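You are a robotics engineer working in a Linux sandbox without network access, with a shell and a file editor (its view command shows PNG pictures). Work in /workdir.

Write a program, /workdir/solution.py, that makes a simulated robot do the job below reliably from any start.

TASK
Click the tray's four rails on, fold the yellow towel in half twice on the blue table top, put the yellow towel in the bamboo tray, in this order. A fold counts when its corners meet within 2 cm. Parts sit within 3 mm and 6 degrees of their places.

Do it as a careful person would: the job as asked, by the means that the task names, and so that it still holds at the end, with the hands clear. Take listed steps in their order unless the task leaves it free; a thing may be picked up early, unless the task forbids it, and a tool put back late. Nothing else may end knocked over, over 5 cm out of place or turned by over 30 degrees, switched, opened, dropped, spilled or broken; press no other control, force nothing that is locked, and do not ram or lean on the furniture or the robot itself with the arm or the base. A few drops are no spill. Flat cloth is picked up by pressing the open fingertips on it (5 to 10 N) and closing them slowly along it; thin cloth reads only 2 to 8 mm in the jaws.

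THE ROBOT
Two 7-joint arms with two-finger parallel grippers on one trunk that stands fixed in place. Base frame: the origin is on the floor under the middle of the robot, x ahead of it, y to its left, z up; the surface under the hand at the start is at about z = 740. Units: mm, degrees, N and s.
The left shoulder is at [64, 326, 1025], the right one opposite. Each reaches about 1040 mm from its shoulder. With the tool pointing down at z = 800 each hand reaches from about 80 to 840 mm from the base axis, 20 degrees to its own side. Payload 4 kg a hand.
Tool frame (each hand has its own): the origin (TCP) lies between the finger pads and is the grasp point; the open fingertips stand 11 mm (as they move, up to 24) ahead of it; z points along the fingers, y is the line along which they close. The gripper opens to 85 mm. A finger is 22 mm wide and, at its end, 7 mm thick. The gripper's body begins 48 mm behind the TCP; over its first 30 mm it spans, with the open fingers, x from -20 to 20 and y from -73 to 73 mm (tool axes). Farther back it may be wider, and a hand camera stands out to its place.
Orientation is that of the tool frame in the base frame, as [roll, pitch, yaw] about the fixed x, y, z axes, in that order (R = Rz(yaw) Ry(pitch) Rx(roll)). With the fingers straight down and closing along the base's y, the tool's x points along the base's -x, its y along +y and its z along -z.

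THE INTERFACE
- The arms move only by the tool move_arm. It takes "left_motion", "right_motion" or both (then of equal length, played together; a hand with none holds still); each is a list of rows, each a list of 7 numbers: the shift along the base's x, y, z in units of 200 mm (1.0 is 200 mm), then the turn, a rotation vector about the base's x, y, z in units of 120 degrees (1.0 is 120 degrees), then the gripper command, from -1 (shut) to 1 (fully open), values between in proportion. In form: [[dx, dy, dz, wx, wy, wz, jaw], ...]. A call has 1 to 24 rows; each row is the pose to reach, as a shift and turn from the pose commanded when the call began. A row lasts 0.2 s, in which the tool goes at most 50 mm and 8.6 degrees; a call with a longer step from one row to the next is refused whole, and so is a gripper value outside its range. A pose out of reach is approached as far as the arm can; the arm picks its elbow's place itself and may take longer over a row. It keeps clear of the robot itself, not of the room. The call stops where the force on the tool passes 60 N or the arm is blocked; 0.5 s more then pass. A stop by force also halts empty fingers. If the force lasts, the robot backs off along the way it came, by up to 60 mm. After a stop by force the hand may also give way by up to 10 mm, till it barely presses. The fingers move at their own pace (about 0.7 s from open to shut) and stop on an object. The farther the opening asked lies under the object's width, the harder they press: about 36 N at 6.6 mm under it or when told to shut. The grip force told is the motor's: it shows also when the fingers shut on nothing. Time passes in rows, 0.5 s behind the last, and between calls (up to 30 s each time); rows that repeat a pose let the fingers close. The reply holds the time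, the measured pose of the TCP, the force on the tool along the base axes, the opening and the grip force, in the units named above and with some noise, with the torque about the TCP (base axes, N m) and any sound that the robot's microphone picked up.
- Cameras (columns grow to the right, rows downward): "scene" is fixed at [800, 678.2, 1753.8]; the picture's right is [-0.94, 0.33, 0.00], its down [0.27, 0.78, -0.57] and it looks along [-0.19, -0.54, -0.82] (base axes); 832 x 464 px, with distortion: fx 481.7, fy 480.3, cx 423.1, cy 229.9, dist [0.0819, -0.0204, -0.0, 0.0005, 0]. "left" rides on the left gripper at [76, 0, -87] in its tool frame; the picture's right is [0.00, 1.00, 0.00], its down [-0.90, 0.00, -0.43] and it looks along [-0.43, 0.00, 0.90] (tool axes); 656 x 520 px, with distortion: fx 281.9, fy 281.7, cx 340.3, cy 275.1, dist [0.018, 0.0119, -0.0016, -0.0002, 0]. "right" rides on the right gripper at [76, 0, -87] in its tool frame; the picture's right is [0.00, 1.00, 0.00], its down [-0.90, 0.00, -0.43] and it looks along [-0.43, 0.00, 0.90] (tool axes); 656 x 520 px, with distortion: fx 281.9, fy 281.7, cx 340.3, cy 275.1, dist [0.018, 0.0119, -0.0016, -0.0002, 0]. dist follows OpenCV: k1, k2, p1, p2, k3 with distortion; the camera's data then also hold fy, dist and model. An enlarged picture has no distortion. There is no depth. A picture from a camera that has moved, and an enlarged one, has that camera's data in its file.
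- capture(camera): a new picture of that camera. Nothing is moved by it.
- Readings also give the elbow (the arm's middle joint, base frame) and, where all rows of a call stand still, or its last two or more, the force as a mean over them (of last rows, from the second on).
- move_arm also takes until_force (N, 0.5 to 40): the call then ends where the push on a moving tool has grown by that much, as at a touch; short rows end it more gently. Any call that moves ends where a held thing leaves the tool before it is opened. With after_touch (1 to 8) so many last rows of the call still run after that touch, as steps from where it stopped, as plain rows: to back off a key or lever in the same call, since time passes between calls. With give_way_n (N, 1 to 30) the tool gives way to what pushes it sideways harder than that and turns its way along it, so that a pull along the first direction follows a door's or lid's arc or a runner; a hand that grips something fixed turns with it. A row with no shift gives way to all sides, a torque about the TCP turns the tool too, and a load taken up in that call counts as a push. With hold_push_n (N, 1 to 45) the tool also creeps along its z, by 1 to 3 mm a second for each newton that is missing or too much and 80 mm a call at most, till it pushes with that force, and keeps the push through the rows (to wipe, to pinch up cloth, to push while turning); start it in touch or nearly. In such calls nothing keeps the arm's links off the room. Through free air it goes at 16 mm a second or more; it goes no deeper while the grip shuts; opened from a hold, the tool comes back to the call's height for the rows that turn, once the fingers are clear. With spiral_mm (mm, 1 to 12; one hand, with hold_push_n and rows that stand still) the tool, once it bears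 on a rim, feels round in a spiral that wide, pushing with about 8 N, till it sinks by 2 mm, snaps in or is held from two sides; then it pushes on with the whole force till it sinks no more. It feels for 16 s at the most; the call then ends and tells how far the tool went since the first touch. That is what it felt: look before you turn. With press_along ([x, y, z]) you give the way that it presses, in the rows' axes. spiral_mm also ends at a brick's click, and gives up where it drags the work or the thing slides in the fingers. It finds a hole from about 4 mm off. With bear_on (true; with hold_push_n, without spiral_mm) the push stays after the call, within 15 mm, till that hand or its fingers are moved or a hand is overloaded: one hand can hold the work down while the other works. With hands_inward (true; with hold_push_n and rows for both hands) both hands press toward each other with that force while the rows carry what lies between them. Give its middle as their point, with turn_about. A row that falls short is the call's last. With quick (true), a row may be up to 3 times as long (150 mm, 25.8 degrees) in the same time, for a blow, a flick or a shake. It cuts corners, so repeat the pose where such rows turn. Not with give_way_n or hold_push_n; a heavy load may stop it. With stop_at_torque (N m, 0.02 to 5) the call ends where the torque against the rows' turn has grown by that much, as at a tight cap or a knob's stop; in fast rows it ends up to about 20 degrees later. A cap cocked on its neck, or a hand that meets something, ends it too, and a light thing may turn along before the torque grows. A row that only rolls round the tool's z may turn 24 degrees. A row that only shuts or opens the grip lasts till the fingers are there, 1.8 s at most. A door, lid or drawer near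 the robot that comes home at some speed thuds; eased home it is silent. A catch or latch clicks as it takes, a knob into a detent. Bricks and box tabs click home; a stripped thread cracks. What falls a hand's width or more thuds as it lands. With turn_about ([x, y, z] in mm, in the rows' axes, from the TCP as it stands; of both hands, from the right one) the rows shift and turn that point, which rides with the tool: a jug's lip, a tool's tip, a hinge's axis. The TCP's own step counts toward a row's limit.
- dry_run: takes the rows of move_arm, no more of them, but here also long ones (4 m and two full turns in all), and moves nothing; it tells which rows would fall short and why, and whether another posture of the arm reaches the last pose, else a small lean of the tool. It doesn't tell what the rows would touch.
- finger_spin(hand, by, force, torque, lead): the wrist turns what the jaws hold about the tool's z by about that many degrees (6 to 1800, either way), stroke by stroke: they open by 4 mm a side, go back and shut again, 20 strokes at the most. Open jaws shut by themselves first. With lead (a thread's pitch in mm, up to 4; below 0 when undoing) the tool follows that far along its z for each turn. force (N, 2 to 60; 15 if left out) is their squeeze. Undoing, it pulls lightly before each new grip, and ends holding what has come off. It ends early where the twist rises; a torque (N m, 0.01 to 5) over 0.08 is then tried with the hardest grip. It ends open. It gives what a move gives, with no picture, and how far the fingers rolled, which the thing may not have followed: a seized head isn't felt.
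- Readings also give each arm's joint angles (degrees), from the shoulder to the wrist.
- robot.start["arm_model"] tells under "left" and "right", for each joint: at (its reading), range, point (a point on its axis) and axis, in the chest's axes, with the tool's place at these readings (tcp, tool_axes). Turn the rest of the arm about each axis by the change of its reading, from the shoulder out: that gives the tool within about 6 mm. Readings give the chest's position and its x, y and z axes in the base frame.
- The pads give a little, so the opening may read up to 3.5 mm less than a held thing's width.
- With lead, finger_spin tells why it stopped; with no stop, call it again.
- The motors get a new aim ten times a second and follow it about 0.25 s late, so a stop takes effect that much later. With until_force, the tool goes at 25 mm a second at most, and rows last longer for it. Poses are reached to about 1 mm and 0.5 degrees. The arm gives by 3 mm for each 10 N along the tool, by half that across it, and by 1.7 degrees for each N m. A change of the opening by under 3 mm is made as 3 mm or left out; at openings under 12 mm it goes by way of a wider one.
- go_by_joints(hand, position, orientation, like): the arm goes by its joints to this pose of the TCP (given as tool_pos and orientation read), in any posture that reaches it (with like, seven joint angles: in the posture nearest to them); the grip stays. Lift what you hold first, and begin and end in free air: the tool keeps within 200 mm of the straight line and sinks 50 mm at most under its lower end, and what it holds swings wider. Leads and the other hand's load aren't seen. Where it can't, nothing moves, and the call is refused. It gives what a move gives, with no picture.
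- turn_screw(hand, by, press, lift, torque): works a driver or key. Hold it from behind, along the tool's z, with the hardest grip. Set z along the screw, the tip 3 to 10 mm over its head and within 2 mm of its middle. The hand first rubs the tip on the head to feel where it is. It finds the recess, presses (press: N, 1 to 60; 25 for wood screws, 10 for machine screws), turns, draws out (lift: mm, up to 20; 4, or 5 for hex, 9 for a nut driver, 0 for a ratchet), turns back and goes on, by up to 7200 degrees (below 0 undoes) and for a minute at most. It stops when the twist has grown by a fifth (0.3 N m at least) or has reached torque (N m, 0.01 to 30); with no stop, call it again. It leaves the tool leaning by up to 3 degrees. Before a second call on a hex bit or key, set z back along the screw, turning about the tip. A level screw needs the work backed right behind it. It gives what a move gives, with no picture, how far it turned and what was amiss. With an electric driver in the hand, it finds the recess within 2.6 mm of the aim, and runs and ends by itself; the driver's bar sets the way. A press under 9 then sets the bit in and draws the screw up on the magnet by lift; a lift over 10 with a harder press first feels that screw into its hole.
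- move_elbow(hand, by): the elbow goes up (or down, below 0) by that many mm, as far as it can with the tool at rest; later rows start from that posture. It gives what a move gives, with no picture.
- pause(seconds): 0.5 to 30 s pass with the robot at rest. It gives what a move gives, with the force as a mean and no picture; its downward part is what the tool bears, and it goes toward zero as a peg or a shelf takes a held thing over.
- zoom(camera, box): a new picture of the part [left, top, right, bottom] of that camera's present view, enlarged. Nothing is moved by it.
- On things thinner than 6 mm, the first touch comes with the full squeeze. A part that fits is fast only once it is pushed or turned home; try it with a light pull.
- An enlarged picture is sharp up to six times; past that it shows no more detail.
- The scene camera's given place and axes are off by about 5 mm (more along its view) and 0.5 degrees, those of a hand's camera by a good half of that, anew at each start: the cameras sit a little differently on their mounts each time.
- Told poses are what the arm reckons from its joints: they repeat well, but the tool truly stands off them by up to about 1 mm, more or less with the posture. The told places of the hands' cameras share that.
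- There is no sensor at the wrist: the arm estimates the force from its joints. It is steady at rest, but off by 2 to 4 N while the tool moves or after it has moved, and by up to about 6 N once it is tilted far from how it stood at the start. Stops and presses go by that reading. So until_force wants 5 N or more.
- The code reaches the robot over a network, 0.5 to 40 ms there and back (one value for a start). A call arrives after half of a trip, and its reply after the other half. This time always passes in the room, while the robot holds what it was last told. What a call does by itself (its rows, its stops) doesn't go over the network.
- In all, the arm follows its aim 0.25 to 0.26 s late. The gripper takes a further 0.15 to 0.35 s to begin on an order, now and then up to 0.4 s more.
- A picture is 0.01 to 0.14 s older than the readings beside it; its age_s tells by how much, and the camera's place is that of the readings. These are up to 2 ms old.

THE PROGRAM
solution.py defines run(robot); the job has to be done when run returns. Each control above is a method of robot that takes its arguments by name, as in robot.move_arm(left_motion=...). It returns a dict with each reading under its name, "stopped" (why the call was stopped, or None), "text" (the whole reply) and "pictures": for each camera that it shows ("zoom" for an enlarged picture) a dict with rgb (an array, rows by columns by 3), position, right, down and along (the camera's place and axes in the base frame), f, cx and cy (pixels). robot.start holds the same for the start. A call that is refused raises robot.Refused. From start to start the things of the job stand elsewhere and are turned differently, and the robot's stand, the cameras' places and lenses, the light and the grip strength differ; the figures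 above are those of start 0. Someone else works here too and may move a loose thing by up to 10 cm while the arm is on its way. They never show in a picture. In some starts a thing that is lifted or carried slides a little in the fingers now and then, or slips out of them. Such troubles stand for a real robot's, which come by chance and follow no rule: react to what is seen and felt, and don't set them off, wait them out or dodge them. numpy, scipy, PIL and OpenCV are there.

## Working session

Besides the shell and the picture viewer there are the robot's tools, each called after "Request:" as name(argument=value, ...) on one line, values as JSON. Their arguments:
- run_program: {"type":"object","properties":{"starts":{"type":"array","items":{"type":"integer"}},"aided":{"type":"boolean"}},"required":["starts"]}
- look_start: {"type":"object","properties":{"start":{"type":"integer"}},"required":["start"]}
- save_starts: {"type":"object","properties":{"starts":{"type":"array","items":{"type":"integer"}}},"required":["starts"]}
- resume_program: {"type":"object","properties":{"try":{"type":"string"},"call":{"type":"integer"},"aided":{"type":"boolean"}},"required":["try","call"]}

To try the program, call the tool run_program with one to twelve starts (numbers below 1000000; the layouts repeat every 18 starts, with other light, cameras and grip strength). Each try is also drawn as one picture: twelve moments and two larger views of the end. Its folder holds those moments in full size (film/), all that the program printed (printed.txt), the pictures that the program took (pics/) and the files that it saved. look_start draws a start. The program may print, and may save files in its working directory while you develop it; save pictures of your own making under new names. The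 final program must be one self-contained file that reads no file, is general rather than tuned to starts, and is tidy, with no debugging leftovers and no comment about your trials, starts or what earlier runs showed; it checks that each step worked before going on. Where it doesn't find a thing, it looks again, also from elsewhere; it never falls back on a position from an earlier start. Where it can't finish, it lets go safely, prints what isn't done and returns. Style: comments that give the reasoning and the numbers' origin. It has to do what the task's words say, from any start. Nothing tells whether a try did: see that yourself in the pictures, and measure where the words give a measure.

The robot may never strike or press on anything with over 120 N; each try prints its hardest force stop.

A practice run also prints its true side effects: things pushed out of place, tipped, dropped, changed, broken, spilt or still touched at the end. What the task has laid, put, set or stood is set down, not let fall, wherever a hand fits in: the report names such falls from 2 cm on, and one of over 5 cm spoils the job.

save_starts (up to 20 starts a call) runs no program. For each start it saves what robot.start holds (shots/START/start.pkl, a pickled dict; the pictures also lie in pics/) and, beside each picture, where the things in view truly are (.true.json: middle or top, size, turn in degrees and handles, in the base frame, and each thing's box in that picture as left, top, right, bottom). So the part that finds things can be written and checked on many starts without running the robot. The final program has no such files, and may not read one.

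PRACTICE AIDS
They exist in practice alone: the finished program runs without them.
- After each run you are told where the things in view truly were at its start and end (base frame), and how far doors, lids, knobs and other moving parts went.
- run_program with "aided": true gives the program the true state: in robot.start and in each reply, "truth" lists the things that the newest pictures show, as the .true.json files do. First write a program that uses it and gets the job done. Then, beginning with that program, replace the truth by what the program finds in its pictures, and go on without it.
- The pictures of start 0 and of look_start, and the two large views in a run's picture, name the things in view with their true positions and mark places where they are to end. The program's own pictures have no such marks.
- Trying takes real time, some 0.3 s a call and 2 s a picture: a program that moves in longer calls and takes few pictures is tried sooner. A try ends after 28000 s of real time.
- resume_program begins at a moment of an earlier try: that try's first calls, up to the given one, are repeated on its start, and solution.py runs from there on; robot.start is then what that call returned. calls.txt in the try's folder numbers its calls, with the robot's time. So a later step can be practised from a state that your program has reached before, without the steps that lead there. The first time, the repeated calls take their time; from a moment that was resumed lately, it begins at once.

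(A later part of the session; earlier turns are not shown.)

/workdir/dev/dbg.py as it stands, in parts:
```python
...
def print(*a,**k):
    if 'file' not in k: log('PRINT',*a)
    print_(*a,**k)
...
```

```bash
cd /workdir/dev; cat railwork.py; cat s.sh v.sh rows.py ex.py | head -170
```

```text
# ---------------------------------------------------------------- handling the tray

BAR_AHEAD = 12.0        # an upright rail's bar is held this far ahead of the TCP: the pads cover it
SEATED_Z = RIM_Z + BAR_HEIGHT[UPRIGHT] + BAR_AHEAD      # the TCP's height on a rail that is home
CARRY_Z = 865.0         # clear of the crumpled towel, which stands 70 high


def update_tray(bench, *views):
    """Measure the tray afresh, and search round its old place if someone has moved it.
    Its sides keep their numbers."""
    tray, _ = fit_tray(views, bench.tray, bench.filled)
    if tray is None:
        rough = search_tray(views[0], bench.tray[:2], 160)
        if rough is None:
            return False
        rough[2] = bench.tray[2] + wrap(rough[2] - bench.tray[2], 180)
        tray, _ = fit_tray(views, rough, bench.filled)
    if tray is not None:
        bench.tray = tray
    return tray is not None


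def locate_tray(bench):
    """Look for the tray where it was, then over the whole top. Returns the picture that showed it."""
    for shift in (None, (-50, -280), (60, -330), (-60, -60), (-120, -400)):
        if shift:
            rough = search_tray(bench.look_at("right", bench.table + shift, 540), bench.table + shift, 330)
            if rough is None:
                continue
            if bench.tray is not None:
                rough[2] = bench.tray[2] + wrap(rough[2] - bench.tray[2], 180)
            bench.tray = rough
        if bench.tray is not None:
            view = bench.look_at("right", bench.tray[:2], 430)
            if update_tray(bench, view):
                return view
    raise Stuck("the tray was not found")


def calibrate_on_tray(bench):
    """The pins take a rail only within 1.5 mm, and the camera's told place is off by 3. Seen from
    three headings the tray must stay put, which gives the camera's true place."""
    for _ in range(3):
        locate_tray(bench)
        bearing = outward("right", bench.tray)
        views = [bench.look_at("right", bench.tray[:2], 300, bearing + turn) for turn in (120, 0, -120)]
        tray, mount = fit_tray(views, bench.tray, bench.filled, np.zeros(6))
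        if tray is not None:
            bench.tray, bench.mount["right"] = tray, mount
            return
    raise Stuck("the tray could not be measured")


def drag_tray(bench, goal):
    """Slide the tray to that pose by the middle of one side, and see where it came to stand."""
    for _ in range(3):
        start = bench.tray.copy()
        if dist(start[:2], goal[:2]) < 12 and abs(goal[2] - start[2]) < 5:
            return
        stages = [start + (goal - start) * t for t in np.linspace(0, 1, 7)]
        # The side that stays nearest the shoulder is the surest to be in reach all the way.
        k = min(range(4), key=lambda k: max(dist(slot(t, k)[0], (420, -326)) for t in stages))
        z = SEATED_Z - 2 if k in bench.filled else FLOOR_Z + TIP + 4
        middle, out, _ = slot(stages[3], k)
        heading = heading_near("right", middle, angle(across(out)), 180) - stages[3][2]
        path = [pose(at(slot(t, k)[0], z), heading + t[2], opening=0) for t in stages]
        bench.move(right=changed(path[0], at(path[0], CARRY_Z), opening=40))
        if not take_hold(bench, "right", changed(path[0], opening=40)):
            locate_tray(bench)
            continue
        try:
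            bench.move(right=path[1:], step=12, turn=4)
        finally:
            bench.grip("right", 40)
            bench.lift("right", CARRY_Z)
        locate_tray(bench)
    if dist(bench.tray[:2], goal[:2]) > 25 or abs(goal[2] - bench.tray[2]) > 12:
        raise Mishap("the tray did not follow the hand")


def take_hold(bench, hand, q):
    """Come down on a rail or the tray's rim, feeling for the last stretch, and shut the jaws on it."""
    bench.move(**{hand: changed(q, shift=-30 * axes(q)[:, 2])})
    # The fingertips may meet the tray's floor or the table a little early, but nothing higher.
    if not bench.move(**{hand: q}, step=5, until_force=12) or bench.q[hand][2] < q[2] + 11:
        bench.grip(hand, 0)
        if holds_bar(bench, hand):
            return True
        bench.grip(hand, q[6])
    bench.lift(hand, CARRY_Z)
    return False


def holds_bar(bench, hand):
    return bench.q[hand][6] < 5 and 10 < bench.width(hand) < 22     # 13 to 15, or 19 over its edges


# ---------------------------------------------------------------- clicking the rails on

def can_reach(hand, xy):
    return in_reach(hand, pose(at(xy, CARRY_Z), 0))


def rail_ends(rail):
    return rail.middle[:2] + np.outer([1, -1], way(rail.heading)) * rail.length / 2


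def hand_for(rail):
    """Only the right hand reaches the tray, and it needs the rail upright; the left can turn one over to it."""
    return "right" if rail.roll == UPRIGHT else "left"


def measure_rail(bench, hand, rough):
    """Look at a rail from the side and from above. That tells how it lies and, after a fall, how high."""
    heading = heading_near(hand, rough.middle, rough.heading, 180)
    side = across(way(heading))
    side *= np.sign(side @ ([480, 100 * SIDE[hand]] - rough.middle[:2]))
    views = [bench.look_at(hand, rough.middle[:2] + s * side, 320, heading) for s in (180, 0)][::-1]
    close = find_rails(views[0], bench, rough.middle[:2], 60, 1)
    if not close:
        return None
    rail = close[0][0]
    round_it = grid(rail.middle, rail.heading, (rail.length / 2 + 15, 32), TABLE_Z, 8.0)[:, [0, -1]]
    alone = ((views[0].sample(round_it, views[0].red) < 0.15) | (bench.inside(round_it) < 12)).mean() > 0.95
    rail = fit_rail([(v, rail_evidence(v, bench)) for v in views], rail, TABLE_Z if alone else TABLE_Z + 70)
    if alone and hand == "left":        # it lies on the top, so a wrong height is the camera's error
        error = (TABLE_Z - foot_of(rail)) / views[0].R[2, 2]
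        bench.mount[hand][2] += error
        rail = rail._replace(middle=rail.middle + error * views[0].R[2])
    if alone or foot_of(rail) < TABLE_Z + 6:
        rail = rail._replace(middle=at(rail.middle, TABLE_Z + BAR_HEIGHT[rail.roll]), pitch=0.0)
    return rail


def loose_rails(bench, skip):
    """Rough places of loose rails: those in the overview, then those that show from elsewhere."""
    def ranked(views):
        found = [f for v in views for f in find_rails(v, bench, v.place[:2] - [60, 0], 450, 4 - len(bench.filled))]
        # One that fell on the tray is in the way. Lying ones come next: they leave room to move the others.
        found.sort(key=lambda f: (f[1] < 0.3, dist(f[0].middle[:2], bench.tray[:2]) > 190,
                                  f[0].roll != LYING, f[0].middle[1]))
        return [rail for rail, _ in found]

    first = ranked(bench.overview)
    yield from first[skip:] + first[:skip]
    for hand, shift in (("left", (90, 200)), ("right", (90, -200)), ("left", (-170, 50)), ("right", (-120, -380))):
        yield from ranked([bench.look_at(hand, bench.table + shift, 480)])


def spot_rail(bench, skip):
    """A loose rail and the hand that is to take it, which has measured it."""
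    for rough in loose_rails(bench, skip):
        hand = hand_for(rough)
        if not can_reach(hand, rough.middle):
            hand = min(HANDS, key=lambda h: dist(rough.middle, SHOULDER[h]))
        rail = measure_rail(bench, hand, rough)
        if rail and hand_for(rail) != hand and can_reach(OTHER[hand], rail.middle):
            hand = OTHER[hand]
            rail = measure_rail(bench, hand, rail)
        if rail:
            return hand, rail
    raise Mishap("no loose rail was found")


def pick_rail(bench, hand, rail, along, lean=(0.0, 0.0)):
    """Take the rail that far from its middle along its heading and lift it. Returns the grasp."""
    point = rail.middle + along * axis_of(rail)
    lean = lean + np.clip(rail.pitch, -25, 25) * way(rail.heading)
    q = reaching(hand, point, heading_near(hand, rail.middle, rail.heading, 180), lean, 34)
    # A rail that lies flat is taken with the fingertips 2 mm over the table.
    q[:3] = point - axes(q)[:, 2] * (BAR_AHEAD if rail.roll == UPRIGHT else TIP + 2 - BAR_HEIGHT[rail.roll])
    bench.move(**{hand: changed(q, shift=-90 * axes(q)[:, 2])})
    if not take_hold(bench, hand, q):
        raise Mishap("the jaws missed the rail")
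    q = bench.q[hand].copy()
    bench.lift(hand, CARRY_Z)
    return q


def free_place(bench, hand):
    """Middle and heading for a rail on the open top, where both hands reach it."""
    cell = 5.0
    level = grid((520, 0), 0, (300, 450), TABLE_Z, cell)
    votes = sum(v.sample(level, 2.0 * v.blue - v.seen) for v in bench.overview)
    room = ndimage.distance_transform_edt((votes > 0) & (bench.inside(level) > 20)) * cell
    spots = np.array([p for p in level[::3, ::3, :2].reshape(-1, 2)
                      if p[0] > 330 and all(dist(p, SHOULDER[h][:2]) < 670 for h in HANDS)])
    places = []
    for heading in range(0, 180, 15):
        line = spots[:, None] + np.linspace(-LONG / 2, LONG / 2, 15)[:, None] * way(heading)
        clear = ndimage.map_coordinates(room, np.moveaxis(line - level[0, 0, :2], 2, 0) / cell, order=1).min(1)
        # 55 mm all round is room enough; beyond that the shorter way is better.
        merit = np.minimum(clear, 55) - 0.01 * np.linalg.norm(spots - bench.q[hand][:2], axis=1)
        places.append((merit.max(), heading, spots[merit.argmax()]))
    _, heading, spot = max(places)
    return spot, heading_near(hand, spot, heading, 180)


def set_down(bench, hand, along=0.0):
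    """Put the held rail, whose middle lies that far toward the camera, on a free part of the top."""
    spot, heading = free_place(bench, hand)
    q = pose(at(spot - along * way(heading), CARRY_Z), heading, opening=0)
    bench.lift(hand, CARRY_Z)
    bench.move(**{hand: q})
    bench.move(**{hand: changed(q, at(q, 800))})
    bench.move(**{hand: changed(q, at(q, 752))}, step=5, until_force=6)
    bench.grip(hand, 36)
    bench.lift(hand, CARRY_Z)


def move_rail(bench, hand, rail, shift):
    """Move a rail into the open: from the top's edge, from on top of something, or toward the other hand.
    shift moves the grasp along it."""
    ends = rail_ends(rail)
    inner = 1.0 if bench.inside(ends[0]) > bench.inside(ends[1]) else -1.0
    along = np.clip(shift + inner * (rail.length / 2 - 60) * (bench.inside(ends).min() < 12),
                    35 - rail.length / 2, rail.length / 2 - 35)     # between the posts
    point, side = rail.middle[:2] + along * way(rail.heading), across(way(rail.heading))
    # Things stand 6 cm beyond the edge, and the knuckles are as wide: the hand leans away from them.
    side *= np.sign(bench.inside(point - side) - bench.inside(point + side))
    grasp = pick_rail(bench, hand, rail, along, 15 * side * (bench.inside(point) < 30))
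    set_down(bench, hand, -along * way(rail.heading) @ way(grasp[3]))


def hand_over(bench, rail):
    """The left hand takes the rail and passes it to the right one. Each leans 45 degrees toward the
    other, so the rail comes a quarter turn nearer to upright."""
    grasp = pick_rail(bench, "left", rail, -30.0)      # between the middle and a short rail's post
    place = np.array([max(bench.table[0] - 120, 480.0), bench.table[1] + 30, CARRY_Z + 15])
    turned = abs(wrap(grasp[3] - rail.heading)) > 90
    giver = pose(place, -180.0 * turned, (0, -45), 0)
    giver[:3] += [-30, 0, 0] - axes(giver)[:, 2] * (grasp[2] - rail.middle[2])
    taker = pose(place, 0, (0, 45), 40)
    taker[:3] += [12, 0, 0] - axes(taker)[:, 2] * BAR_AHEAD
    ready = changed(taker, shift=-90 * axes(taker)[:, 2])
    bench.move(left=giver, right=ready)
    bench.move(right=taker, step=25)
    bench.grip("right", 0)
    if not holds_bar(bench, "right"):
        bench.grip("right", 40)
        bench.move(right=ready)
        raise Mishap("the right hand missed the rail")
    bench.grip("left", 40)
    bench.move(left=changed(bench.q["left"], shift=-90 * axes(giver)[:, 2]))


def rail_in_hand(view, q, length):
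    """How far toward the camera the held rail's middle lies from the TCP, from where its end shows."""
    evidence = (2 * rail_coloured(view) - 1) * view.seen
    shifts = np.arange(-40.0, 106.0 - length / 2, 0.25)     # the picture ends 107 ahead of the TCP
    rails = [Rail(q[:3] + at(s * way(q[3]), -BAR_AHEAD), q[3], length, UPRIGHT) for s in shifts]
    merits = [(evidence[window] * cover).sum() for window, cover in (rail_mask(view, r) for r in rails)]
    k = int(np.argmax(ndimage.gaussian_filter1d(merits, 2.0)))
    if not 4 < k < len(shifts) - 4 or rail_score(view, evidence, rails[k])[1] < -0.1:
        raise Mishap("the rail does not sit right in the hand")
    return shifts[k] + 1.2      # its rounded end makes it look that much shorter


def seat_rail(bench, length):
    """Press the rail that the right hand holds onto the pins of a free side, until it clicks."""
    sides = [k for k in range(4) if k not in bench.filled and slot(bench.tray, k)[2] == length]
    if not sides:
        raise Mishap("the rail's length was misjudged")
    k = max(sides, key=lambda k: dist(slot(bench.tray, k)[0], SHOULDER["right"][:2]))
    for attempt in range(4):
        middle, out, _ = slot(bench.tray, k)
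        heading = heading_near("right", middle, angle(across(out)), 180)
        # The whole tray only fits in the picture crosswise. From the last pose, the held rail's end
        # shows against the tray's light floor.
        looks = [(heading, 30, 1000)]
        if length == LONG:
            looks = [(heading_near("right", middle, heading + 90, 180), 30, 1000), (heading, 100, 970)]
        views, before = [], bench.tray
        for turn, back, z in looks:
            bench.move(right=pose(at(before[:2] - back * way(turn), z), turn, opening=0), left=aside("left"))
            views.append(bench.look("right"))
        if not update_tray(bench, *views):
            raise Mishap("the tray is not where it was")
        if dist(before[:2], bench.tray[:2]) > 25:
            continue
        shift = rail_in_hand(views[-1], bench.q["right"], length)
        middle, out, _ = slot(bench.tray, k)
        heading += wrap(angle(across(out)) - heading, 180)
        # The posts meet the pins' tips 10 mm above home.
        home = pose(at(middle - shift * way(heading), SEATED_Z), heading, opening=0)
        bench.move(right=[changed(home, shift=(0, 0, z)) for z in (60, 28)])
        clicks = bench.clicks
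        if bench.move(right=changed(home, shift=(0, 0, -12)), step=3, until_force=8):
            feel = {"spiral_mm": 3} if attempt else {}
            bench.move(right=bench.q["right"], rest=8, hold_push_n=30 + 3 * attempt, **feel)
        if bench.clicks > clicks:
            bench.filled.add(k)
            bench.grip("right", 40)
            bench.lift("right", CARRY_Z)
            return
        bench.lift("right", CARRY_Z)
    raise Mishap("the rail did not click home")


def empty_hands(bench):
    """After a mishap, a rail that a hand still holds goes back on the table."""
    for hand in sorted(HANDS, key=lambda h: holds_bar(bench, h)):
        if holds_bar(bench, hand):
            bench.move(**{OTHER[hand]: aside(OTHER[hand])})
            set_down(bench, hand)
        elif bench.q[hand][6] < 5 or bench.q[hand][2] < CARRY_Z - 5:
            bench.grip(hand, 40)
            bench.lift(hand, CARRY_Z + 40)


def check_rails(bench):
    """Strike off each side whose rail does not show in its place."""
    view = locate_tray(bench)
    evidence = (2 * rail_coloured(view) - 1) * view.seen
    bench.filled = {k for k in bench.filled if rail_score(view, evidence, seated_rail(bench.tray, k))[1] > 0.45}


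def bring_tray_in_reach(bench):
    sides = [slot(bench.tray, k)[0] for k in range(4) if k not in bench.filled]
    beyond = max(dist(m, SHOULDER["right"][:2]) for m in sides) - 690
    if beyond > 0:
        if bench.tray_home is None:
            bench.tray_home = bench.tray.copy()
        drag_tray(bench, bench.tray - [*(beyond + 25) * way(outward("right", bench.tray)), 0])
    return beyond > 0


def click_rails_on(bench):
    calibrate_on_tray(bench)
    mishaps = 0     # in a row; what fails again is tried with another grasp, then with another rail
    for _ in range(32):
        try:
            empty_hands(bench)
            if len(bench.filled) == 4:
                check_rails(bench)
            if len(bench.filled) == 4:
                return
            if not update_tray(bench, bench.look_over()[1]):
                locate_tray(bench)
            if bring_tray_in_reach(bench):
                continue
            hand, rail = spot_rail(bench, mishaps // 5)
            if (mishaps > 1 or hand != hand_for(rail) or foot_of(rail) > TABLE_Z + 1
                    or bench.inside(rail_ends(rail)).min() < 12):
                move_rail(bench, hand, rail, (0, 0, 35, -35, 0)[mishaps % 5])
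            elif hand == "left":
                hand_over(bench, rail)
            else:       # a little toward the camera, so that even a long rail's end is in the picture
                pick_rail(bench, hand, rail, 14 * way(heading_near(hand, rail.middle, rail.heading, 180) - rail.heading)[0])
            if holds_bar(bench, "right") and rail.roll != OVERTURNED:
                seat_rail(bench, rail.length)
            mishaps = 0
        except Mishap as mishap:
            print("Trying again, because", mishap)
            mishaps += 1
    raise Stuck("not all rails went on")


def survey(bench):
    for hand in HANDS:
        bench.reset_posture(hand, viewing(hand, (560.0, 280.0 * SIDE[hand], TABLE_Z), 0, 560))
    bench.move(**{h: changed(bench.q[h], opening=85) for h in HANDS})
    bench.table = find_table([bench.look(hand) for hand in HANDS])
#!/bin/sh
# s.sh RUN FROM [starts]: the log of each start from the line that matches FROM
cd /workdir; R=$1; P=$2; shift; shift
for d in $(if [ $# = 0 ]; then ls -d runs/${R}_*; else for s in "$@"; do echo runs/${R}_start$s; done; fi); do echo "== $d"; sed -n "/$P/,\$p" $d/log.txt | grep -v "reset\|press_down\|< carry\|drag_tray\|^$" | cut -c1-170; done
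#!/bin/sh
# v.sh RUN [cols] [width] [pattern]: log, and montage of the drawn maps and of the pictures that match
cd /workdir; R=$(ls -d runs/$1* | head -1); grep -v KEPT $R/log.txt | cut -c1-200; grep KEPT $R/log.txt | tail -1; tail -1 $R/calls.txt | cut -c1-60
python3 dev/mont.py pics/m.png ${2:-3} ${3:-472} $(ls $R/c[0-9]*.png) $(ls $R/pics/*.png | grep -v /000_ | grep "${4:-zoom}")
import sys,cv2,numpy as np,glob,os
# rows.py RUN width first count starts...
run,W,first,count=sys.argv[1],*map(int,sys.argv[2:5]); rows=[]
for s in sys.argv[5:]:
    fs=sorted(glob.glob(f'/workdir/runs/{run}_start{s}/c[0-9]*.png')); fs=fs[first:][:count]; r=[]
    for f in fs:
        im=cv2.imread(f); H=im.shape[0]; im=im[int(H*.08):int(H*.92)]; im=cv2.resize(im,(W,int(im.shape[0]*W/im.shape[1])),interpolation=cv2.INTER_AREA)
        cv2.putText(im,f'{s}/{os.path.basename(f)[1:-4]}',(3,im.shape[0]-5),0,.4,(0,0,255),1); r.append(im)
    r=np.hstack(r); rows.append(np.pad(r,((0,0),(0,W*count-r.shape[1]),(0,0))))
cv2.imwrite('/workdir/pics/m.png',np.vstack(rows))
def pinch(A,h,xy,hd,span=50,top=775,push=7,n=10,strict=True):
    A.move(**{h:reaching(h,at(xy,top+80),hd,opening=span)})
    q=reaching(h,at(xy,top),hd,opening=span)
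    A.move(**{h:q})
    A.move(**{h:changed(q,shift=(0,0,730-top))},step=5,until_force=6)
    A.move(**{h:[changed(A.q[h],opening=w) for w in np.linspace(span-3,0,n)]},rest=2,hold_push_n=push); brief(A,h,'shut')
    if A.width(h)<0.8 and strict: raise Stuck('pinch')
def top(A,robot,h,xy,z=1050):
    A.move(**{h:reaching(h,at(xy,z),0)}); return tw(robot,'top',h)
def both(A,mid,dirn,gap,z,hl,hr,lean=15,**k):
    d=way(dirn)
    return dict(left=reaching('left',at(np.array(mid)+d*gap/2,z),hl,-lean*d,0),right=reaching('right',at(np.array(mid)-d*gap/2,z),hr,lean*d,0))
def path(A,steps,**k):
    A.move(left=[s['left'] for s in steps],right=[s['right'] for s in steps],**k); brief(A,'left'); brief(A,'right')
def zoom_at(robot,view,point,mm=120,cam='scene'):
    u,v=view.pixels(np.array(point,float)); r=mm*view.K[0,0]/dist(point,view.place)
    return robot.zoom(camera=cam,box=[int(u-r),int(v-r*.7),int(u+r),int(v+r*.7)])
def pinch2(A,G,H,span=50,top=765,push=7,n=10):
    hs=list(G)
    A.move(**{h:reaching(h,at(G[h],top+80),H[h],opening=span) for h in hs})
    q={h:reaching(h,at(G[h],top-10),H[h],opening=span) for h in hs}
    A.move(**q)
    for h in hs:
        A.move(**{h:changed(q[h],shift=(0,0,730-top))},step=5,until_force=6)
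        A.move(**{h:[changed(A.q[h],opening=w) for w in np.linspace(span-3,0,n)]},rest=2,hold_push_n=push); brief(A,h,'shut')
def unpinch(A,h,span=50,push=5,n=10):
    A.move(**{h:changed(A.q[h],shift=(0,0,-25))},step=5,until_force=5); brief(A,h,'touch')
    A.move(**{h:[changed(A.q[h],opening=w) for w in np.linspace(4,span,n)]},rest=2,hold_push_n=push); brief(A,h,'opened')
    A.move(**{h:changed(A.q[h],shift=(0,0,60))})
def taut(A,N=5):
    d=unit(A.q['left'][:3]-A.q['right'][:3])
    A.move(left=changed(A.q['left'],shift=20*d),right=changed(A.q['right'],shift=-20*d),step=1.5,until_force=N); brief(A,'left','taut'); brief(A,'right','taut')
    return dist(tip_of(A.q['left']),tip_of(A.q['right']))
def unpinch2(A,span=50,push=5,n=10):
    for h in HANDS: A.move(**{h:changed(A.q[h],shift=(0,0,-25))},step=5,until_force=5)
    A.move(**{h:[changed(A.q[h],opening=w) for w in np.linspace(4,span,n)] for h in HANDS},rest=2,hold_push_n=push); brief(A,'left','opened'); brief(A,'right','opened')
    A.move(**{h:changed(A.q[h],shift=(0,0,60)) for h in HANDS})
SPAN,INSET,ALONG=50,29,22
def pair(mid,dirn,gap,z,flip,opening=0):
    d=way(dirn); mid=np.array(mid,float)
    return dict(left=reaching('left',at(mid+d*gap/2,z),dirn+flip['left'],opening=opening),right=reaching('right',at(mid-d*gap/2,z),dirn+flip['right'],opening=opening))
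def grab(A,L,R,n,flip,push=7):
    e=unit(L-R); mid=(L+R)/2+INSET*n; gap=dist(L,R)-2*ALONG
    P=lambda z:pair(mid,angle(e),gap,z,flip,SPAN)
    A.move(**P(850)); brief(A,'left'); brief(A,'right'); joints(A)
    A.move(**P(750))
    A.move(left=A.q['left'],right=A.q['right'],rest=6,hold_push_n=push); brief(A,'left','down'); brief(A,'right','down')
    A.move(**{h:[changed(A.q[h],opening=w) for w in np.linspace(SPAN-3,0,10)] for h in HANDS},rest=2,hold_push_n=push); brief(A,'left','shut'); brief(A,'right','shut')
    return mid,angle(e),gap
def iron(A,hands,out,push=6,span=64):
    A.move(**{h:A.q[h] for h in hands},rest=8,hold_push_n=push)
    for h in hands: brief(A,h,'down')
    A.move(**{h:[changed(A.q[h],opening=w,shift=at(out,0)*(w-A.width(h))/2) for w in np.linspace(8,span,14)] for h in hands},rest=2,hold_push_n=push)
    for h in hands: brief(A,h,'opened')
    A.move(**{h:changed(A.q[h],shift=(0,0,70)) for h in hands})
def sfold(A,robot,held,free,D,xh,y,flip):
    c=tw(robot,'start'); L,R=c[held[0],:2].mean(0),c[held[1],:2].mean(0)
    if len(held)>2: R=held[2]
    n=across(unit(L-R))
    mid,dirn,gap=grab(A,L,R,n,flip); tw(robot,'pinched'); robot.capture(camera='left'); robot.capture(camera='right')
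    s=INSET+SPAN/2; Lh=D-s
    P=lambda x,z:pair([x,y],90,gap,z,flip)
    path(A,[pair(mid+n*100,dirn,gap,900,flip),pair([540,y],(dirn+90)/2,gap,740+Lh,flip),P(560,780+Lh)],step=25); tw(robot,'hang')
    g=taut(A); log(gap,g); gap=g-2
    path(A,[P(xh,770+Lh)],step=20); tw(robot,'taut'); robot.capture(camera='left')
    Rr=D/2-s
    path(A,[P(xh,740+Lh),P(xh-D/2+5,745+Rr+12)],step=15); c=tw(robot,'half'); robot.capture(camera='left'); robot.capture(camera='right')
    B=c[free[0],:2].mean(0); log('B',B)
    xc=B[0]-D/2; y=B[1]-ALONG-gap/2
    path(A,[P(xc+Rr*np.cos(a),747+Rr*np.sin(a)) for a in np.radians([75,60,45,30,15,3])],step=15); tw(robot,'down'); robot.capture(camera='left')
    iron(A,HANDS,np.array([1.,0]))
    A.move(right=pose([450,-280,1020],0))
    return top(A,robot,'left',[xh-D/4-20,y],950)
def gpinch(A,h,inner,out,span,pin=1.0,tilt=0,push=7,n=10,hd=None):
    """inner: where the inner finger's pad stands; out: toward the hem. tilt>0 lowers the outer finger."""
    inner=np.array(inner,float); out=np.array(out,float)
    hd=heading_near(h,inner,angle(across(out)),180) if hd is None else hd
    Q=lambda w,z: tip_pose(at(inner+out*(span/2-pin*(span-w)/2),z),hd,-tilt*out,w)
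    A.move(**{h:Q(span,820)}); A.move(**{h:Q(span,748)})
    A.move(**{h:A.q[h]},rest=6,hold_push_n=push); z=tip_of(A.q[h])[2]
    A.move(**{h:[Q(w,z) for w in np.linspace(span-3,0,n)]},rest=3,hold_push_n=push); brief(A,h,'shut')
def cycle(A,robot,S,h,inner,out,span,tag,**k):
    log('==',tag); out=np.array(out,float)
    gpinch(A,h,inner,out,span,**k); tw(robot,'pinched',h)
    q=A.q[h].copy()
    A.move(**{h:changed(q,shift=(*(-25*out),70))},step=15); brief(A,h,'up'); tw(robot,'up'); zoom_at(robot,S,q[:3],110)
    A.move(**{h:changed(q,shift=(0,0,6))},step=15)
    iron(A,[h],out,span=span+14); tw(robot,'after',h)
def pair(mid,dirn,gap,z,flip=dict(left=0,right=0),opening=0,lean=(0,0)):
    d=way(dirn); mid=np.array(mid,float); lean=np.array(lean,float)
    return dict(left=reaching('left',at(mid+d*gap/2,z),dirn+flip['left'],lean,opening),right=reaching('right',at(mid-d*gap/2,z),dirn+flip['right'],lean,opening))
def cgrab(A,L,R,span,push=7):
    mid=(L+R)/2; gap=dist(L,R); dirn=angle(L-R)
    P=lambda z:pair(mid,dirn,gap,z,opening=span)
    A.move(**P(860)); A.move(**P(750))
    A.move(left=A.q['left'],right=A.q['right'],rest=6,hold_push_n=push)
    A.move(**{h:[changed(A.q[h],opening=w) for w in np.linspace(span-4,0,int(span/5))] for h in HANDS},rest=2,hold_push_n=push); brief(A,'left','shut'); brief(A,'right','shut')
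    return mid,dirn,gap
def cfold(A,robot,S,L,R,span,D,xh,y):
    mid,dirn,gap=cgrab(A,L,R,span); tw(robot,'pinched'); robot.capture(camera='left')
    Lh=D/2-span/2
    P=lambda x,z,lean=0:pair([x,y],90,gap,z,lean=(lean,0))
    path(A,[pair(mid,dirn,gap,770+Lh)],step=20); tw(robot,'hang')
    path(A,[P(xh+15,760+Lh)],step=20); tw(robot,'hang2'); robot.capture(camera='left')
    path(A,[P(xh-Lh*.6,740+Lh*.4,20),P(xh-Lh-15,752,35)],step=15); tw(robot,'down'); robot.capture(camera='left')
    A.move(**{h:changed(A.q[h],opening=20) for h in HANDS})
    A.move(**{h:changed(A.q[h],shift=(-50,0,30)) for h in HANDS},step=15)
    A.move(**{h:changed(A.q[h],shift=(0,0,100)) for h in HANDS})
    A.move(right=pose([450,-280,1020],0))
    return top(A,robot,'left',[xh-D/4-20,y],950)
```

```bash
cd /workdir; dev/s.sh 044 "RAILS DONE" 38 47 39; ls runs/044_start38 runs/044_start38/pics | head -100; python3 - <<'E'
import json,glob
f=sorted(glob.glob('/workdir/shots/*/pics/*right.true.json'))[0]
d=json.load(open(f))
for t in (d if isinstance(d,list) else d.get('things',d)):
    if 'towel' in str(t)[:200]: print(json.dumps(t)[:1500])
E
```

```text
== runs/044_start38
[157 243s] RAILS DONE
[159 245s] see 0.22 [[625,14,741],[577,-127,749],[754,-172,742],[769,-8,751]] (149 183 165 146 226 226) 0.21 811
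[159 245s] < first_crease None [152.4 203.1] [0.5 0.7 0.6 0.8]
[169 264s] see 0.48 [[534,73,741],[586,-70,747],[763,-148,741],[769,279,741]] (152 194 427 313 318 394) 0.47 794
[169 264s] < first_crease None [261.3 358.5] [0.2 0.7 0.3 0.2]
[179 283s] see 0.99 [[381,304,741],[389,-143,741],[699,-138,743],[695,314,743]] (447 310 452 314 545 550) 0.97 747
[179 283s] < first_crease ([694.8  87.2] [385.1  81.2]) [309.8 451. ] [1. 1. 1. 1.]
[179 283s] SPREAD in 2
[184 301s] < pinch None w 2.30 3.20
[187 308s]   hang [[622,-151,756],[629,-146,752],[822,96,759],[808,103,755]] (9 310 16 315 318 307) 0.09 982
[200 326s] see 0.52 [[584,-123,741],[595,-123,746],[794,118,744],[790,119,741]] (12 313 5 318 320 311) 0.50 756
[200 326s] FOLD1 [230.2 317.7] [1. 1. 1. 1.]
[206 352s] < pinch None w 6.00 5.30
[209 358s]   hang [[668,57,741],[670,18,761],[710,-5,757],[704,6,756]] (44 46 13 64 77 36) 0.07 913
[219 372s] see 0.27 [[668,50,741],[650,20,741],[665,9,744],[664,15,741]] (35 19 7 35 41 15) 0.26 773
[219 372s] FOLD2 [162.6 236. ] [1.  0.9 1.  1. ]
[233 397s] see 0.28 [[668,50,741],[650,20,741],[665,9,744],[664,15,741]] (35 19 7 35 41 15) 0.26 773
[238 409s] < pinch None w 5.50 7.10
[241 417s]   hang [[568,-272,828],[583,-302,855],[599,-312,857],[587,-307,854]] (43 19 13 48 58 6) 0.09 932
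[249 434s] see 0.26 [[568,-271,749],[561,-300,749],[570,-311,752],[565,-306,749]] (30 15 8 35 40 7) 0.26 771
[249 434s] STOWED [160.1 232.1] [0.7 0.9 1.  1. ] [ 499.4 -195.4] [ 492.  -191.    88.9]
[263 455s] END [[684,-511,749],[663,-534,749],[666,-547,752],[664,-541,749]] (31 14 7 36 40 7) 0.26 772
== runs/044_start47
[131 223s] RAILS DONE
[133 226s] see 0.22 [[501,-35,741],[494,-181,744],[658,-221,742],[645,-12,746]] (146 169 209 146 243 227) 0.22 800
[133 226s] < first_crease None [163.7 213.8] [0.3 0.4 0.6 0.3]
[144 249s] see 0.54 [[467,78,741],[507,-105,741],[711,-161,742],[704,282,741]] (187 212 443 313 342 434) 0.54 798
[144 249s] < first_crease None [210.  417.7] [0.9 0.3 0.3 0.5]
[153 267s] see 0.98 [[381,285,741],[393,-165,741],[703,-150,742],[694,296,741]] (450 310 446 313 541 551) 0.97 747
[153 267s] < first_crease ([696.8  67.4] [388.7  61. ]) [308.2 450.1] [1. 1. 1. 1.]
[153 267s] SPREAD in 2
[158 285s] < pinch None w 5.20 2.30
[161 292s]   hang [[613,-143,755],[618,-137,752],[820,95,760],[791,112,753]] (8 308 34 311 315 303) 0.09 981
[174 310s] see 0.52 [[586,-120,741],[592,-124,741],[794,113,746],[782,128,749]] (7 311 19 316 312 316) 0.51 758
[174 310s] FOLD1 [229.2 317.6] [1. 1. 1. 1.]
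[179 332s] < pinch None w 6.30 5.20
[182 338s]   hang [[672,36,741],[679,16,758],[711,-3,757],[687,33,741]] (27 37 46 15 57 25) 0.09 912
[192 353s] see 0.27 [[643,47,741],[625,61,741],[661,13,744],[654,50,741]] (23 60 38 11 39 31) 0.26 770
[192 353s] FOLD2 [166.7 236. ] [0.7 0.9 0.9 1. ]
[206 380s] see 0.28 [[643,47,741],[625,61,741],[661,13,744],[654,50,741]] (23 60 38 11 39 31) 0.26 770
[213 395s] < pinch None w 8.40 10.5
[216 404s]   hang [[566,-283,845],[563,-262,877],[595,-307,854],[575,-280,841]] (38 60 36 10 39 42) 0.09 933
[224 421s] see 0.27 [[577,-277,749],[500,-255,752],[563,-305,750],[578,-277,750]] (80 80 32 1 31 81) 0.26 774
[224 421s] STOWED [160.5 240.6] [0.8 0.9 0.9 0.9] [ 496.9 -186.6] [ 490.  -191.6   89.2]
[234 440s] END [[606,-499,749],[529,-477,752],[593,-527,750],[608,-499,751]] (80 81 32 3 31 82) 0.26 774
== runs/044_start39
[143 231s] RAILS DONE
[145 234s] see 0.23 [[508,9,741],[505,-134,741],[683,-153,741],[629,37,741]] (143 179 198 124 238 211) 0.22 809
[145 234s] < first_crease None [158.3 214.7] [0.5 0.6 0.6 0.8]
[156 256s] see 0.50 [[447,82,741],[506,-72,742],[705,-140,741],[691,276,741]] (165 210 416 312 340 394) 0.49 793
[156 256s] < first_crease None [200.7 383.9] [0.9 0.3 0.5 0.7]
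[165 272s] see 0.92 [[381,298,741],[404,-147,741],[655,-145,741],[696,272,742]] (446 251 419 316 521 511) 0.90 769
[165 272s] < first_crease None [299.6 442.9] [1.  1.  0.8 0.6]
[174 287s] see 0.98 [[388,287,742],[413,-156,741],[708,-130,741],[704,296,741]] (444 296 426 316 526 538) 0.95 756
[174 287s] < first_crease ([707.1  67.4] [398.7  65.4]) [308.6 448.7] [1.  1.  0.9 0.8]
[174 287s] SPREAD in 3
[179 304s] < pinch None w 2.30 4.30
[182 312s]   hang [[603,-143,759],[642,-116,755],[820,129,812],[803,102,754]] (48 308 66 316 352 271) 0.11 983
[193 329s] see 0.53 [[577,-124,741],[610,-106,743],[772,158,741],[788,114,741]] (38 310 47 318 343 283) 0.52 763
[193 329s] FOLD1 [228.5 331.3] [0.8 0.8 1.  1. ]
[198 351s] < pinch None w 5.00 5.00
[201 357s]   hang [[685,17,742],[665,12,786],[708,-1,762],[703,-9,778]] (49 51 19 48 35 44) 0.07 920
[209 371s] see 0.28 [[681,17,741],[630,20,741],[665,14,741],[646,12,741]] (51 36 19 35 16 18) 0.27 763
[209 371s] FOLD2 [171.9 234.3] [0.9 1.  1.  0.8]
[222 393s] see 0.28 [[681,17,741],[630,20,741],[665,14,741],[646,12,741]] (51 36 19 35 16 18) 0.27 763
[227 404s] < pinch None w 6.90 10.9
[230 413s]   hang [[574,-281,818],[574,-294,853],[583,-293,836],[580,-300,849]] (37 19 15 37 23 9) 0.09 936
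[238 430s] see 0.26 [[591,-276,751],[553,-290,749],[582,-293,749],[566,-300,749]] (41 29 17 35 19 16) 0.26 769
[238 430s] STOWED [156.2 227.6] [0.9 1.  0.9 0.9] [ 504.4 -186.1] [ 495.8 -189.    88.1]
[247 445s] END [[553,-516,749],[523,-490,749],[535,-517,749],[521,-506,749]] (40 30 18 34 18 16) 0.27 769
runs/044_start38:
c159.png
c169.png
c179.png
c200.png
c219.png
c233.png
c249.png
calls.txt
film
film.png
joints.txt
log.txt
pics
printed.txt
solution.py
state.pkl
state157.pkl
state159.pkl
state169.pkl
state179.pkl
state200.pkl
state219.pkl
state233.pkl
state249.pkl

runs/044_start38/pics:
000_left.json
000_left.png
000_right.json
000_right.png
000_scene.json
000_scene.png
006_left.json
006_left.png
007_right.json
007_right.png
009_right.json
009_right.png
011_right.json
011_right.png
014_right.json
014_right.png
016_right.json
016_right.png
019_right.json
019_right.png
021_left.json
021_left.png
022_right.json
022_right.png
033_right.json
033_right.png
036_left.json
036_left.png
037_right.json
037_right.png
040_left.json
040_left.png
042_left.json
042_left.png
057_right.json
057_right.png
068_left.json
068_left.png
069_right.json
069_right.png
072_left.json
072_left.png
074_left.json
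074_left.png
092_right.json
092_right.png
103_left.json
103_left.png
104_right.json
104_right.png
106_left.json
106_left.png
108_left.json
108_left.png
122_right.json
122_right.png
124_right.json
124_right.png
136_left.json
136_left.png
137_right.json
137_right.png
140_left.json
140_left.png
142_left.json
142_left.png
157_left.json
157_left.png
158_right.json
158_right.png
160_left.json
160_left.png
162_left.json
{"name": "yellow towel", "centre": [619.0, 59.0, 760.0], "corners": [[533.0, 140.0, 744.0], [592.0, -45.0, 763.0], [728.0, -18.0, 745.0], [679.0, 187.0, 741.0]], "top_z": 809.0, "own_corners": [[558.0, 159.0, 741.0], [555.0, 16.0, 741.0], [733.0, -3.0, 741.0], [679.0, 187.0, 741.0]], "lies_open": 0.22, "box": [382, 204, 555, 342]}
```

```bash
cd /workdir; python3 dev/rows.py 044 330 0 6 38 47 39 41
```

```text
(no output)
```

View /workdir/pics/m.png

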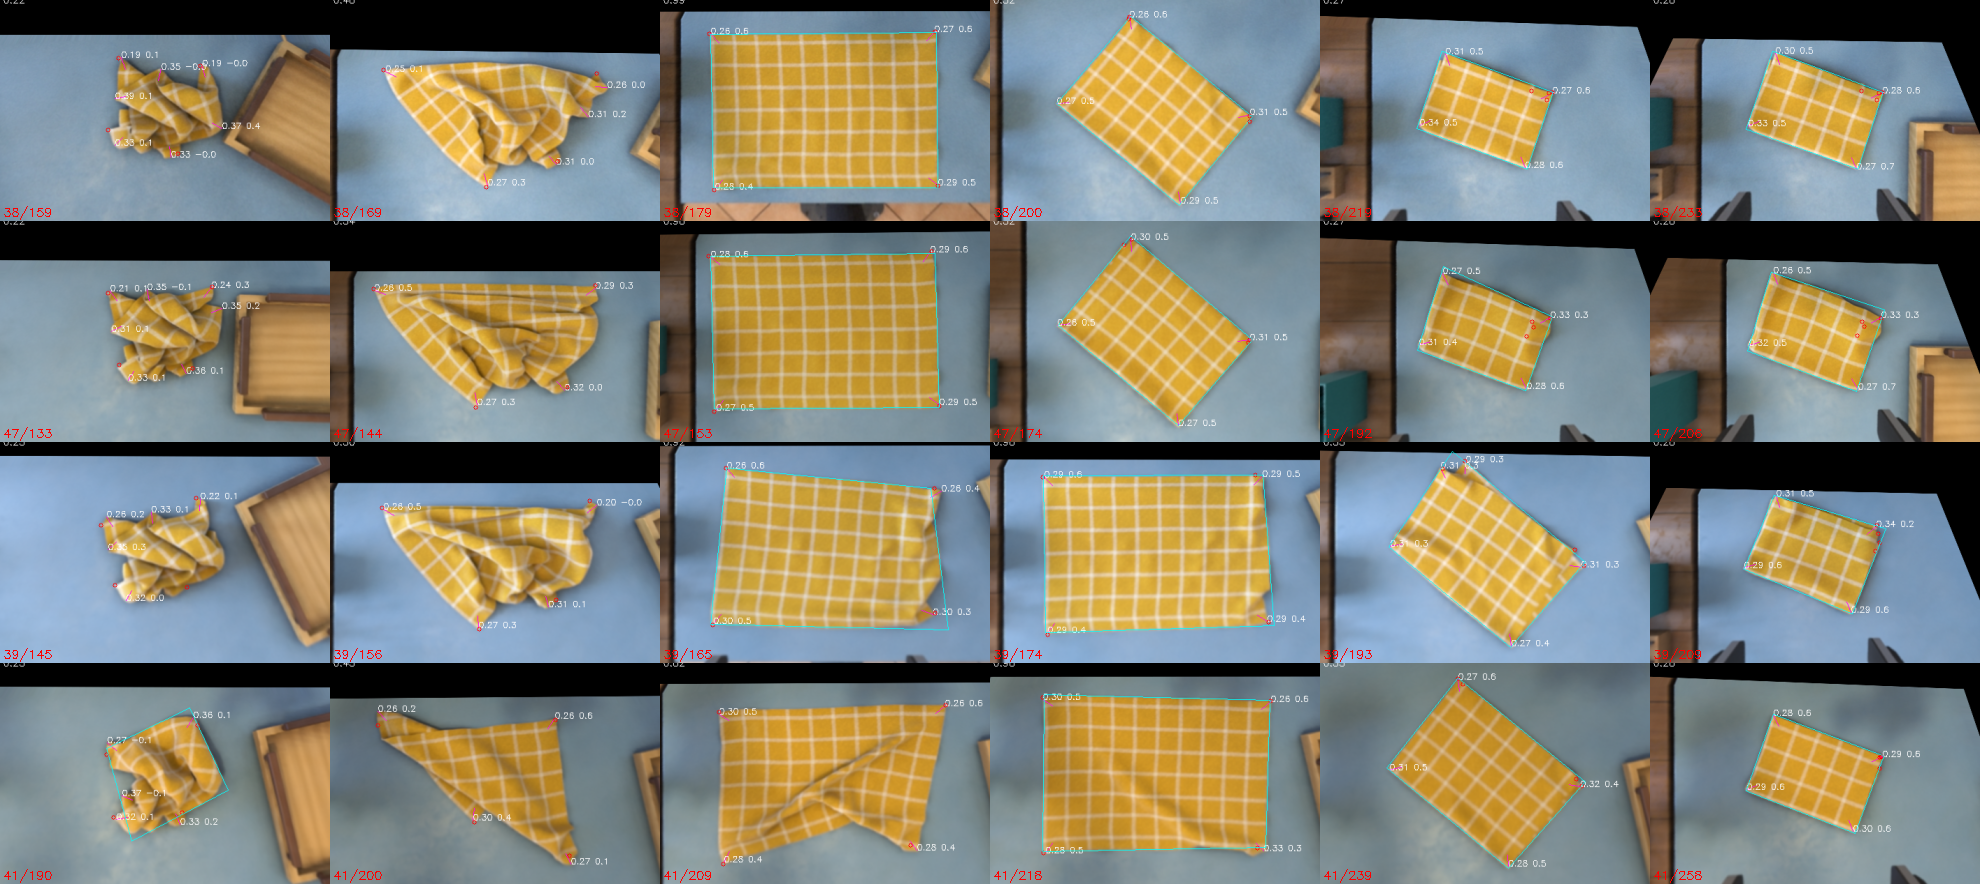

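```bash
cd /workdir/dev; cat x6.py; cat mont.py crop.py; cat ../runs/044_start38/calls.txt | sed -n 198,220p | cut -c1-150; ls ../runs | tail -30 | tr '\n' ' '; cat ../runs/032*/log.txt | cut -c1-200
```

```text
import re
def dry(A,tag,stations):
    for h in HANDS: A.reset_posture(h,pose((520.,300*SIDE[h],1000.),0))
    r=A.robot.dry_run(**{h+'_motion':A.rows(h,[s[h] for s in stations]) for h in HANDS})
    log(tag,r['text'][:420].replace('\n',' | '))
def run(robot):
    A=Bench(robot); survey(A)
    def seq(middle,heading,length,extent,span,C,direction):
        gap,hang,ahead=length-50,(extent-span)/2,way(direction); C=np.array(C,float); middle=np.array(middle,float)
        end=C+ahead*(extent/4-hang+10); top=TABLE_Z+hang+25
        p=abreast(middle,heading,gap,TABLE_Z+12,opening=span)
        S=[{h:changed(p[h],shift=(0,0,110)) for h in HANDS},p,abreast(middle,heading,gap,TABLE_Z)]
        S+=swing_round((middle,heading,top),(end+ahead*(hang+35),direction+90,top),gap)
        S+=[abreast(end+ahead*s,direction+90,gap,TABLE_Z+z,ahead*l) for s,z,l in((.4*hang+20,.4*hang+5,18),(0,12,32))]
        S+=[{h:changed(S[-1][h],shift=at(-50*ahead,z),lean=ahead*l) for h in HANDS} for z,l in((28,25),(130,0))]
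        return S
    for x,y,hd,C in((546,40,-6,(590,80)),(546,130,-6,(590,90)),(546,170,-6,(590,126)),(546,210,-6,(590,170)),(546,210,5,(590,170)),(588,150,-6,(612,112)),(588,80,-6,(612,112))):
        dry(A,f'F1 {x} {y} {hd}',seq((x,y),hd,313,450,50,C,-40))
    for x,y in((590,80),(590,170),(612,112)):
        dry(A,f'F2 {x} {y}',seq((x,y),140,228,316,85,(610,150),-20))
import sys,cv2,numpy as np,os
# usage: mont.py out cols width files...
out=sys.argv[1]; cols=int(sys.argv[2]); W=int(sys.argv[3]); fs=sys.argv[4:]
ims=[]
for f in fs:
    im=cv2.imread(f); h=int(im.shape[0]*W/im.shape[1]); im=cv2.resize(im,(W,h),interpolation=cv2.INTER_AREA if W<im.shape[1] else cv2.INTER_CUBIC)
    cv2.putText(im,os.path.basename(f)[:-4],(4,14),0,0.45,(0,0,255),1); ims.append(im)
rows=[]
for i in range(0,len(ims),cols):
    r=ims[i:i+cols]; H=max(x.shape[0] for x in r)
    r=[np.pad(x,((0,H-x.shape[0]),(0,0),(0,0))) for x in r]+[np.zeros((H,W,3),np.uint8)]*(cols-len(r))
    rows.append(np.hstack(r))
cv2.imwrite(out,np.vstack(rows))
import sys,json,glob,cv2,numpy as np
run=sys.argv[1]; rows=[]
for s in sys.argv[2:]:
    r=[]
    for f in sorted(glob.glob(f'/workdir/runs/{run}_start{s}/pics/*_scene.png'))[1:3]:
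        im=cv2.imread(f); b,g,rr=np.moveaxis(im.astype(float)+10,2,0)
        m=cv2.blur(((g/b>2.0)&(rr/g<1.5)).astype(np.float32),(41,41)); y,x=np.unravel_index(m.argmax(),m.shape)
        c=cv2.getRectSubPix(im,(150,130),(float(x),float(y))); c=cv2.resize(c,None,fx=3,fy=3,interpolation=cv2.INTER_CUBIC)
        cv2.putText(c,s+' '+f[-13:-10],(3,15),0,.5,(0,0,255),1); r.append(c)
    rows.append(np.vstack(r))
cv2.imwrite('/workdir/pics/m.png',np.hstack(rows))
198 324.8 s capture
199 326.1 s move_arm
200 326.1 s capture
201 329.0 s go_by_joints
202 333.7 s move_arm
203 333.7 s capture
204 335.6 s move_arm
205 337.5 s move_arm
206 351.9 s move_arm
207 354.7 s move_arm
208 357.6 s move_arm
209 357.6 s capture
210 361.2 s move_arm
211 362.3 s move_arm
212 365.5 s move_arm
213 366.9 s move_arm
214 367.6 s move_arm
215 368.3 s move_arm
216 370.9 s move_arm
217 370.9 s capture
218 372.1 s move_arm
219 372.1 s capture
220 375.4 s move_arm
029_start30 029_start31 029_start32 029_start33 030_start19 031_start19 032_start19 033_start19 034_start19 035_start19 036_start19 037_start19 038_start19 039_start19 040_start19 041_start19 042_start19 043_start0 044_start36 044_start38 044_start39 044_start40 044_start41 044_start42 044_start46 044_start47 044_start48 044_start50 044_start51 044_start52 [4 335s]   truth [[445,-64,748],[795,-72,744],[772,230,741],[375,205,752]] 01,12,23,30,02,13: (350 303 398 278 440 503) open 0.90 top 756.0
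[4 335s] < see_towel  area 0.91
[4 335s] [592.5  82.6] 0.70 [207.8 157.6] [0.8 1.  0.6 0.9]
[8 350s] < pinch None w 4.40 2.10
[9 353s]    up w 2.30 2.10 tips [568.3 216.3 964.2] [573.2 -52.1 965.2]
[11 356s] hang [[734,-71,758],[757,-70,761],[757,235,756],[749,222,761]] 01,12,23,30,02,13: (23 305 16 293 307 292) open 0.06 top 983.0
[22 373s]   reset left
[24 385s]   truth [[710,-76,741],[715,-69,743],[715,236,741],[682,205,746]] 01,12,23,30,02,13: (9 305 46 282 312 276) open 0.51 top 755.0
[24 385s] < see_towel  area 0.51
[24 385s] [603.2  80.3] 0.67 [115.3 159.2] [0.9 1.  1.  1. ]
[24 385s] KEPT
[28 408s] < pinch None w 6.00 3.90
[29 410s]    up w 5.70 3.90 tips [690.6  81.9 871.7] [512.7  78.4 875.3]
[31 413s] hang [[716,187,752],[718,192,758],[699,195,757],[688,170,774]] 01,12,23,30,02,13: (8 19 32 39 19 40) open 0.07 top 910.0
[41 427s]   truth [[678,186,742],[678,191,744],[665,195,741],[647,161,743]] 01,12,23,30,02,13: (5 14 39 40 16 43) open 0.25 top 758.0
[41 427s] < see_towel  area 0.27
[41 427s] [599.7  80.3] -0.52 [ 81.7 116.6] [1. 1. 1. 1.]
[41 427s] KEPT
```

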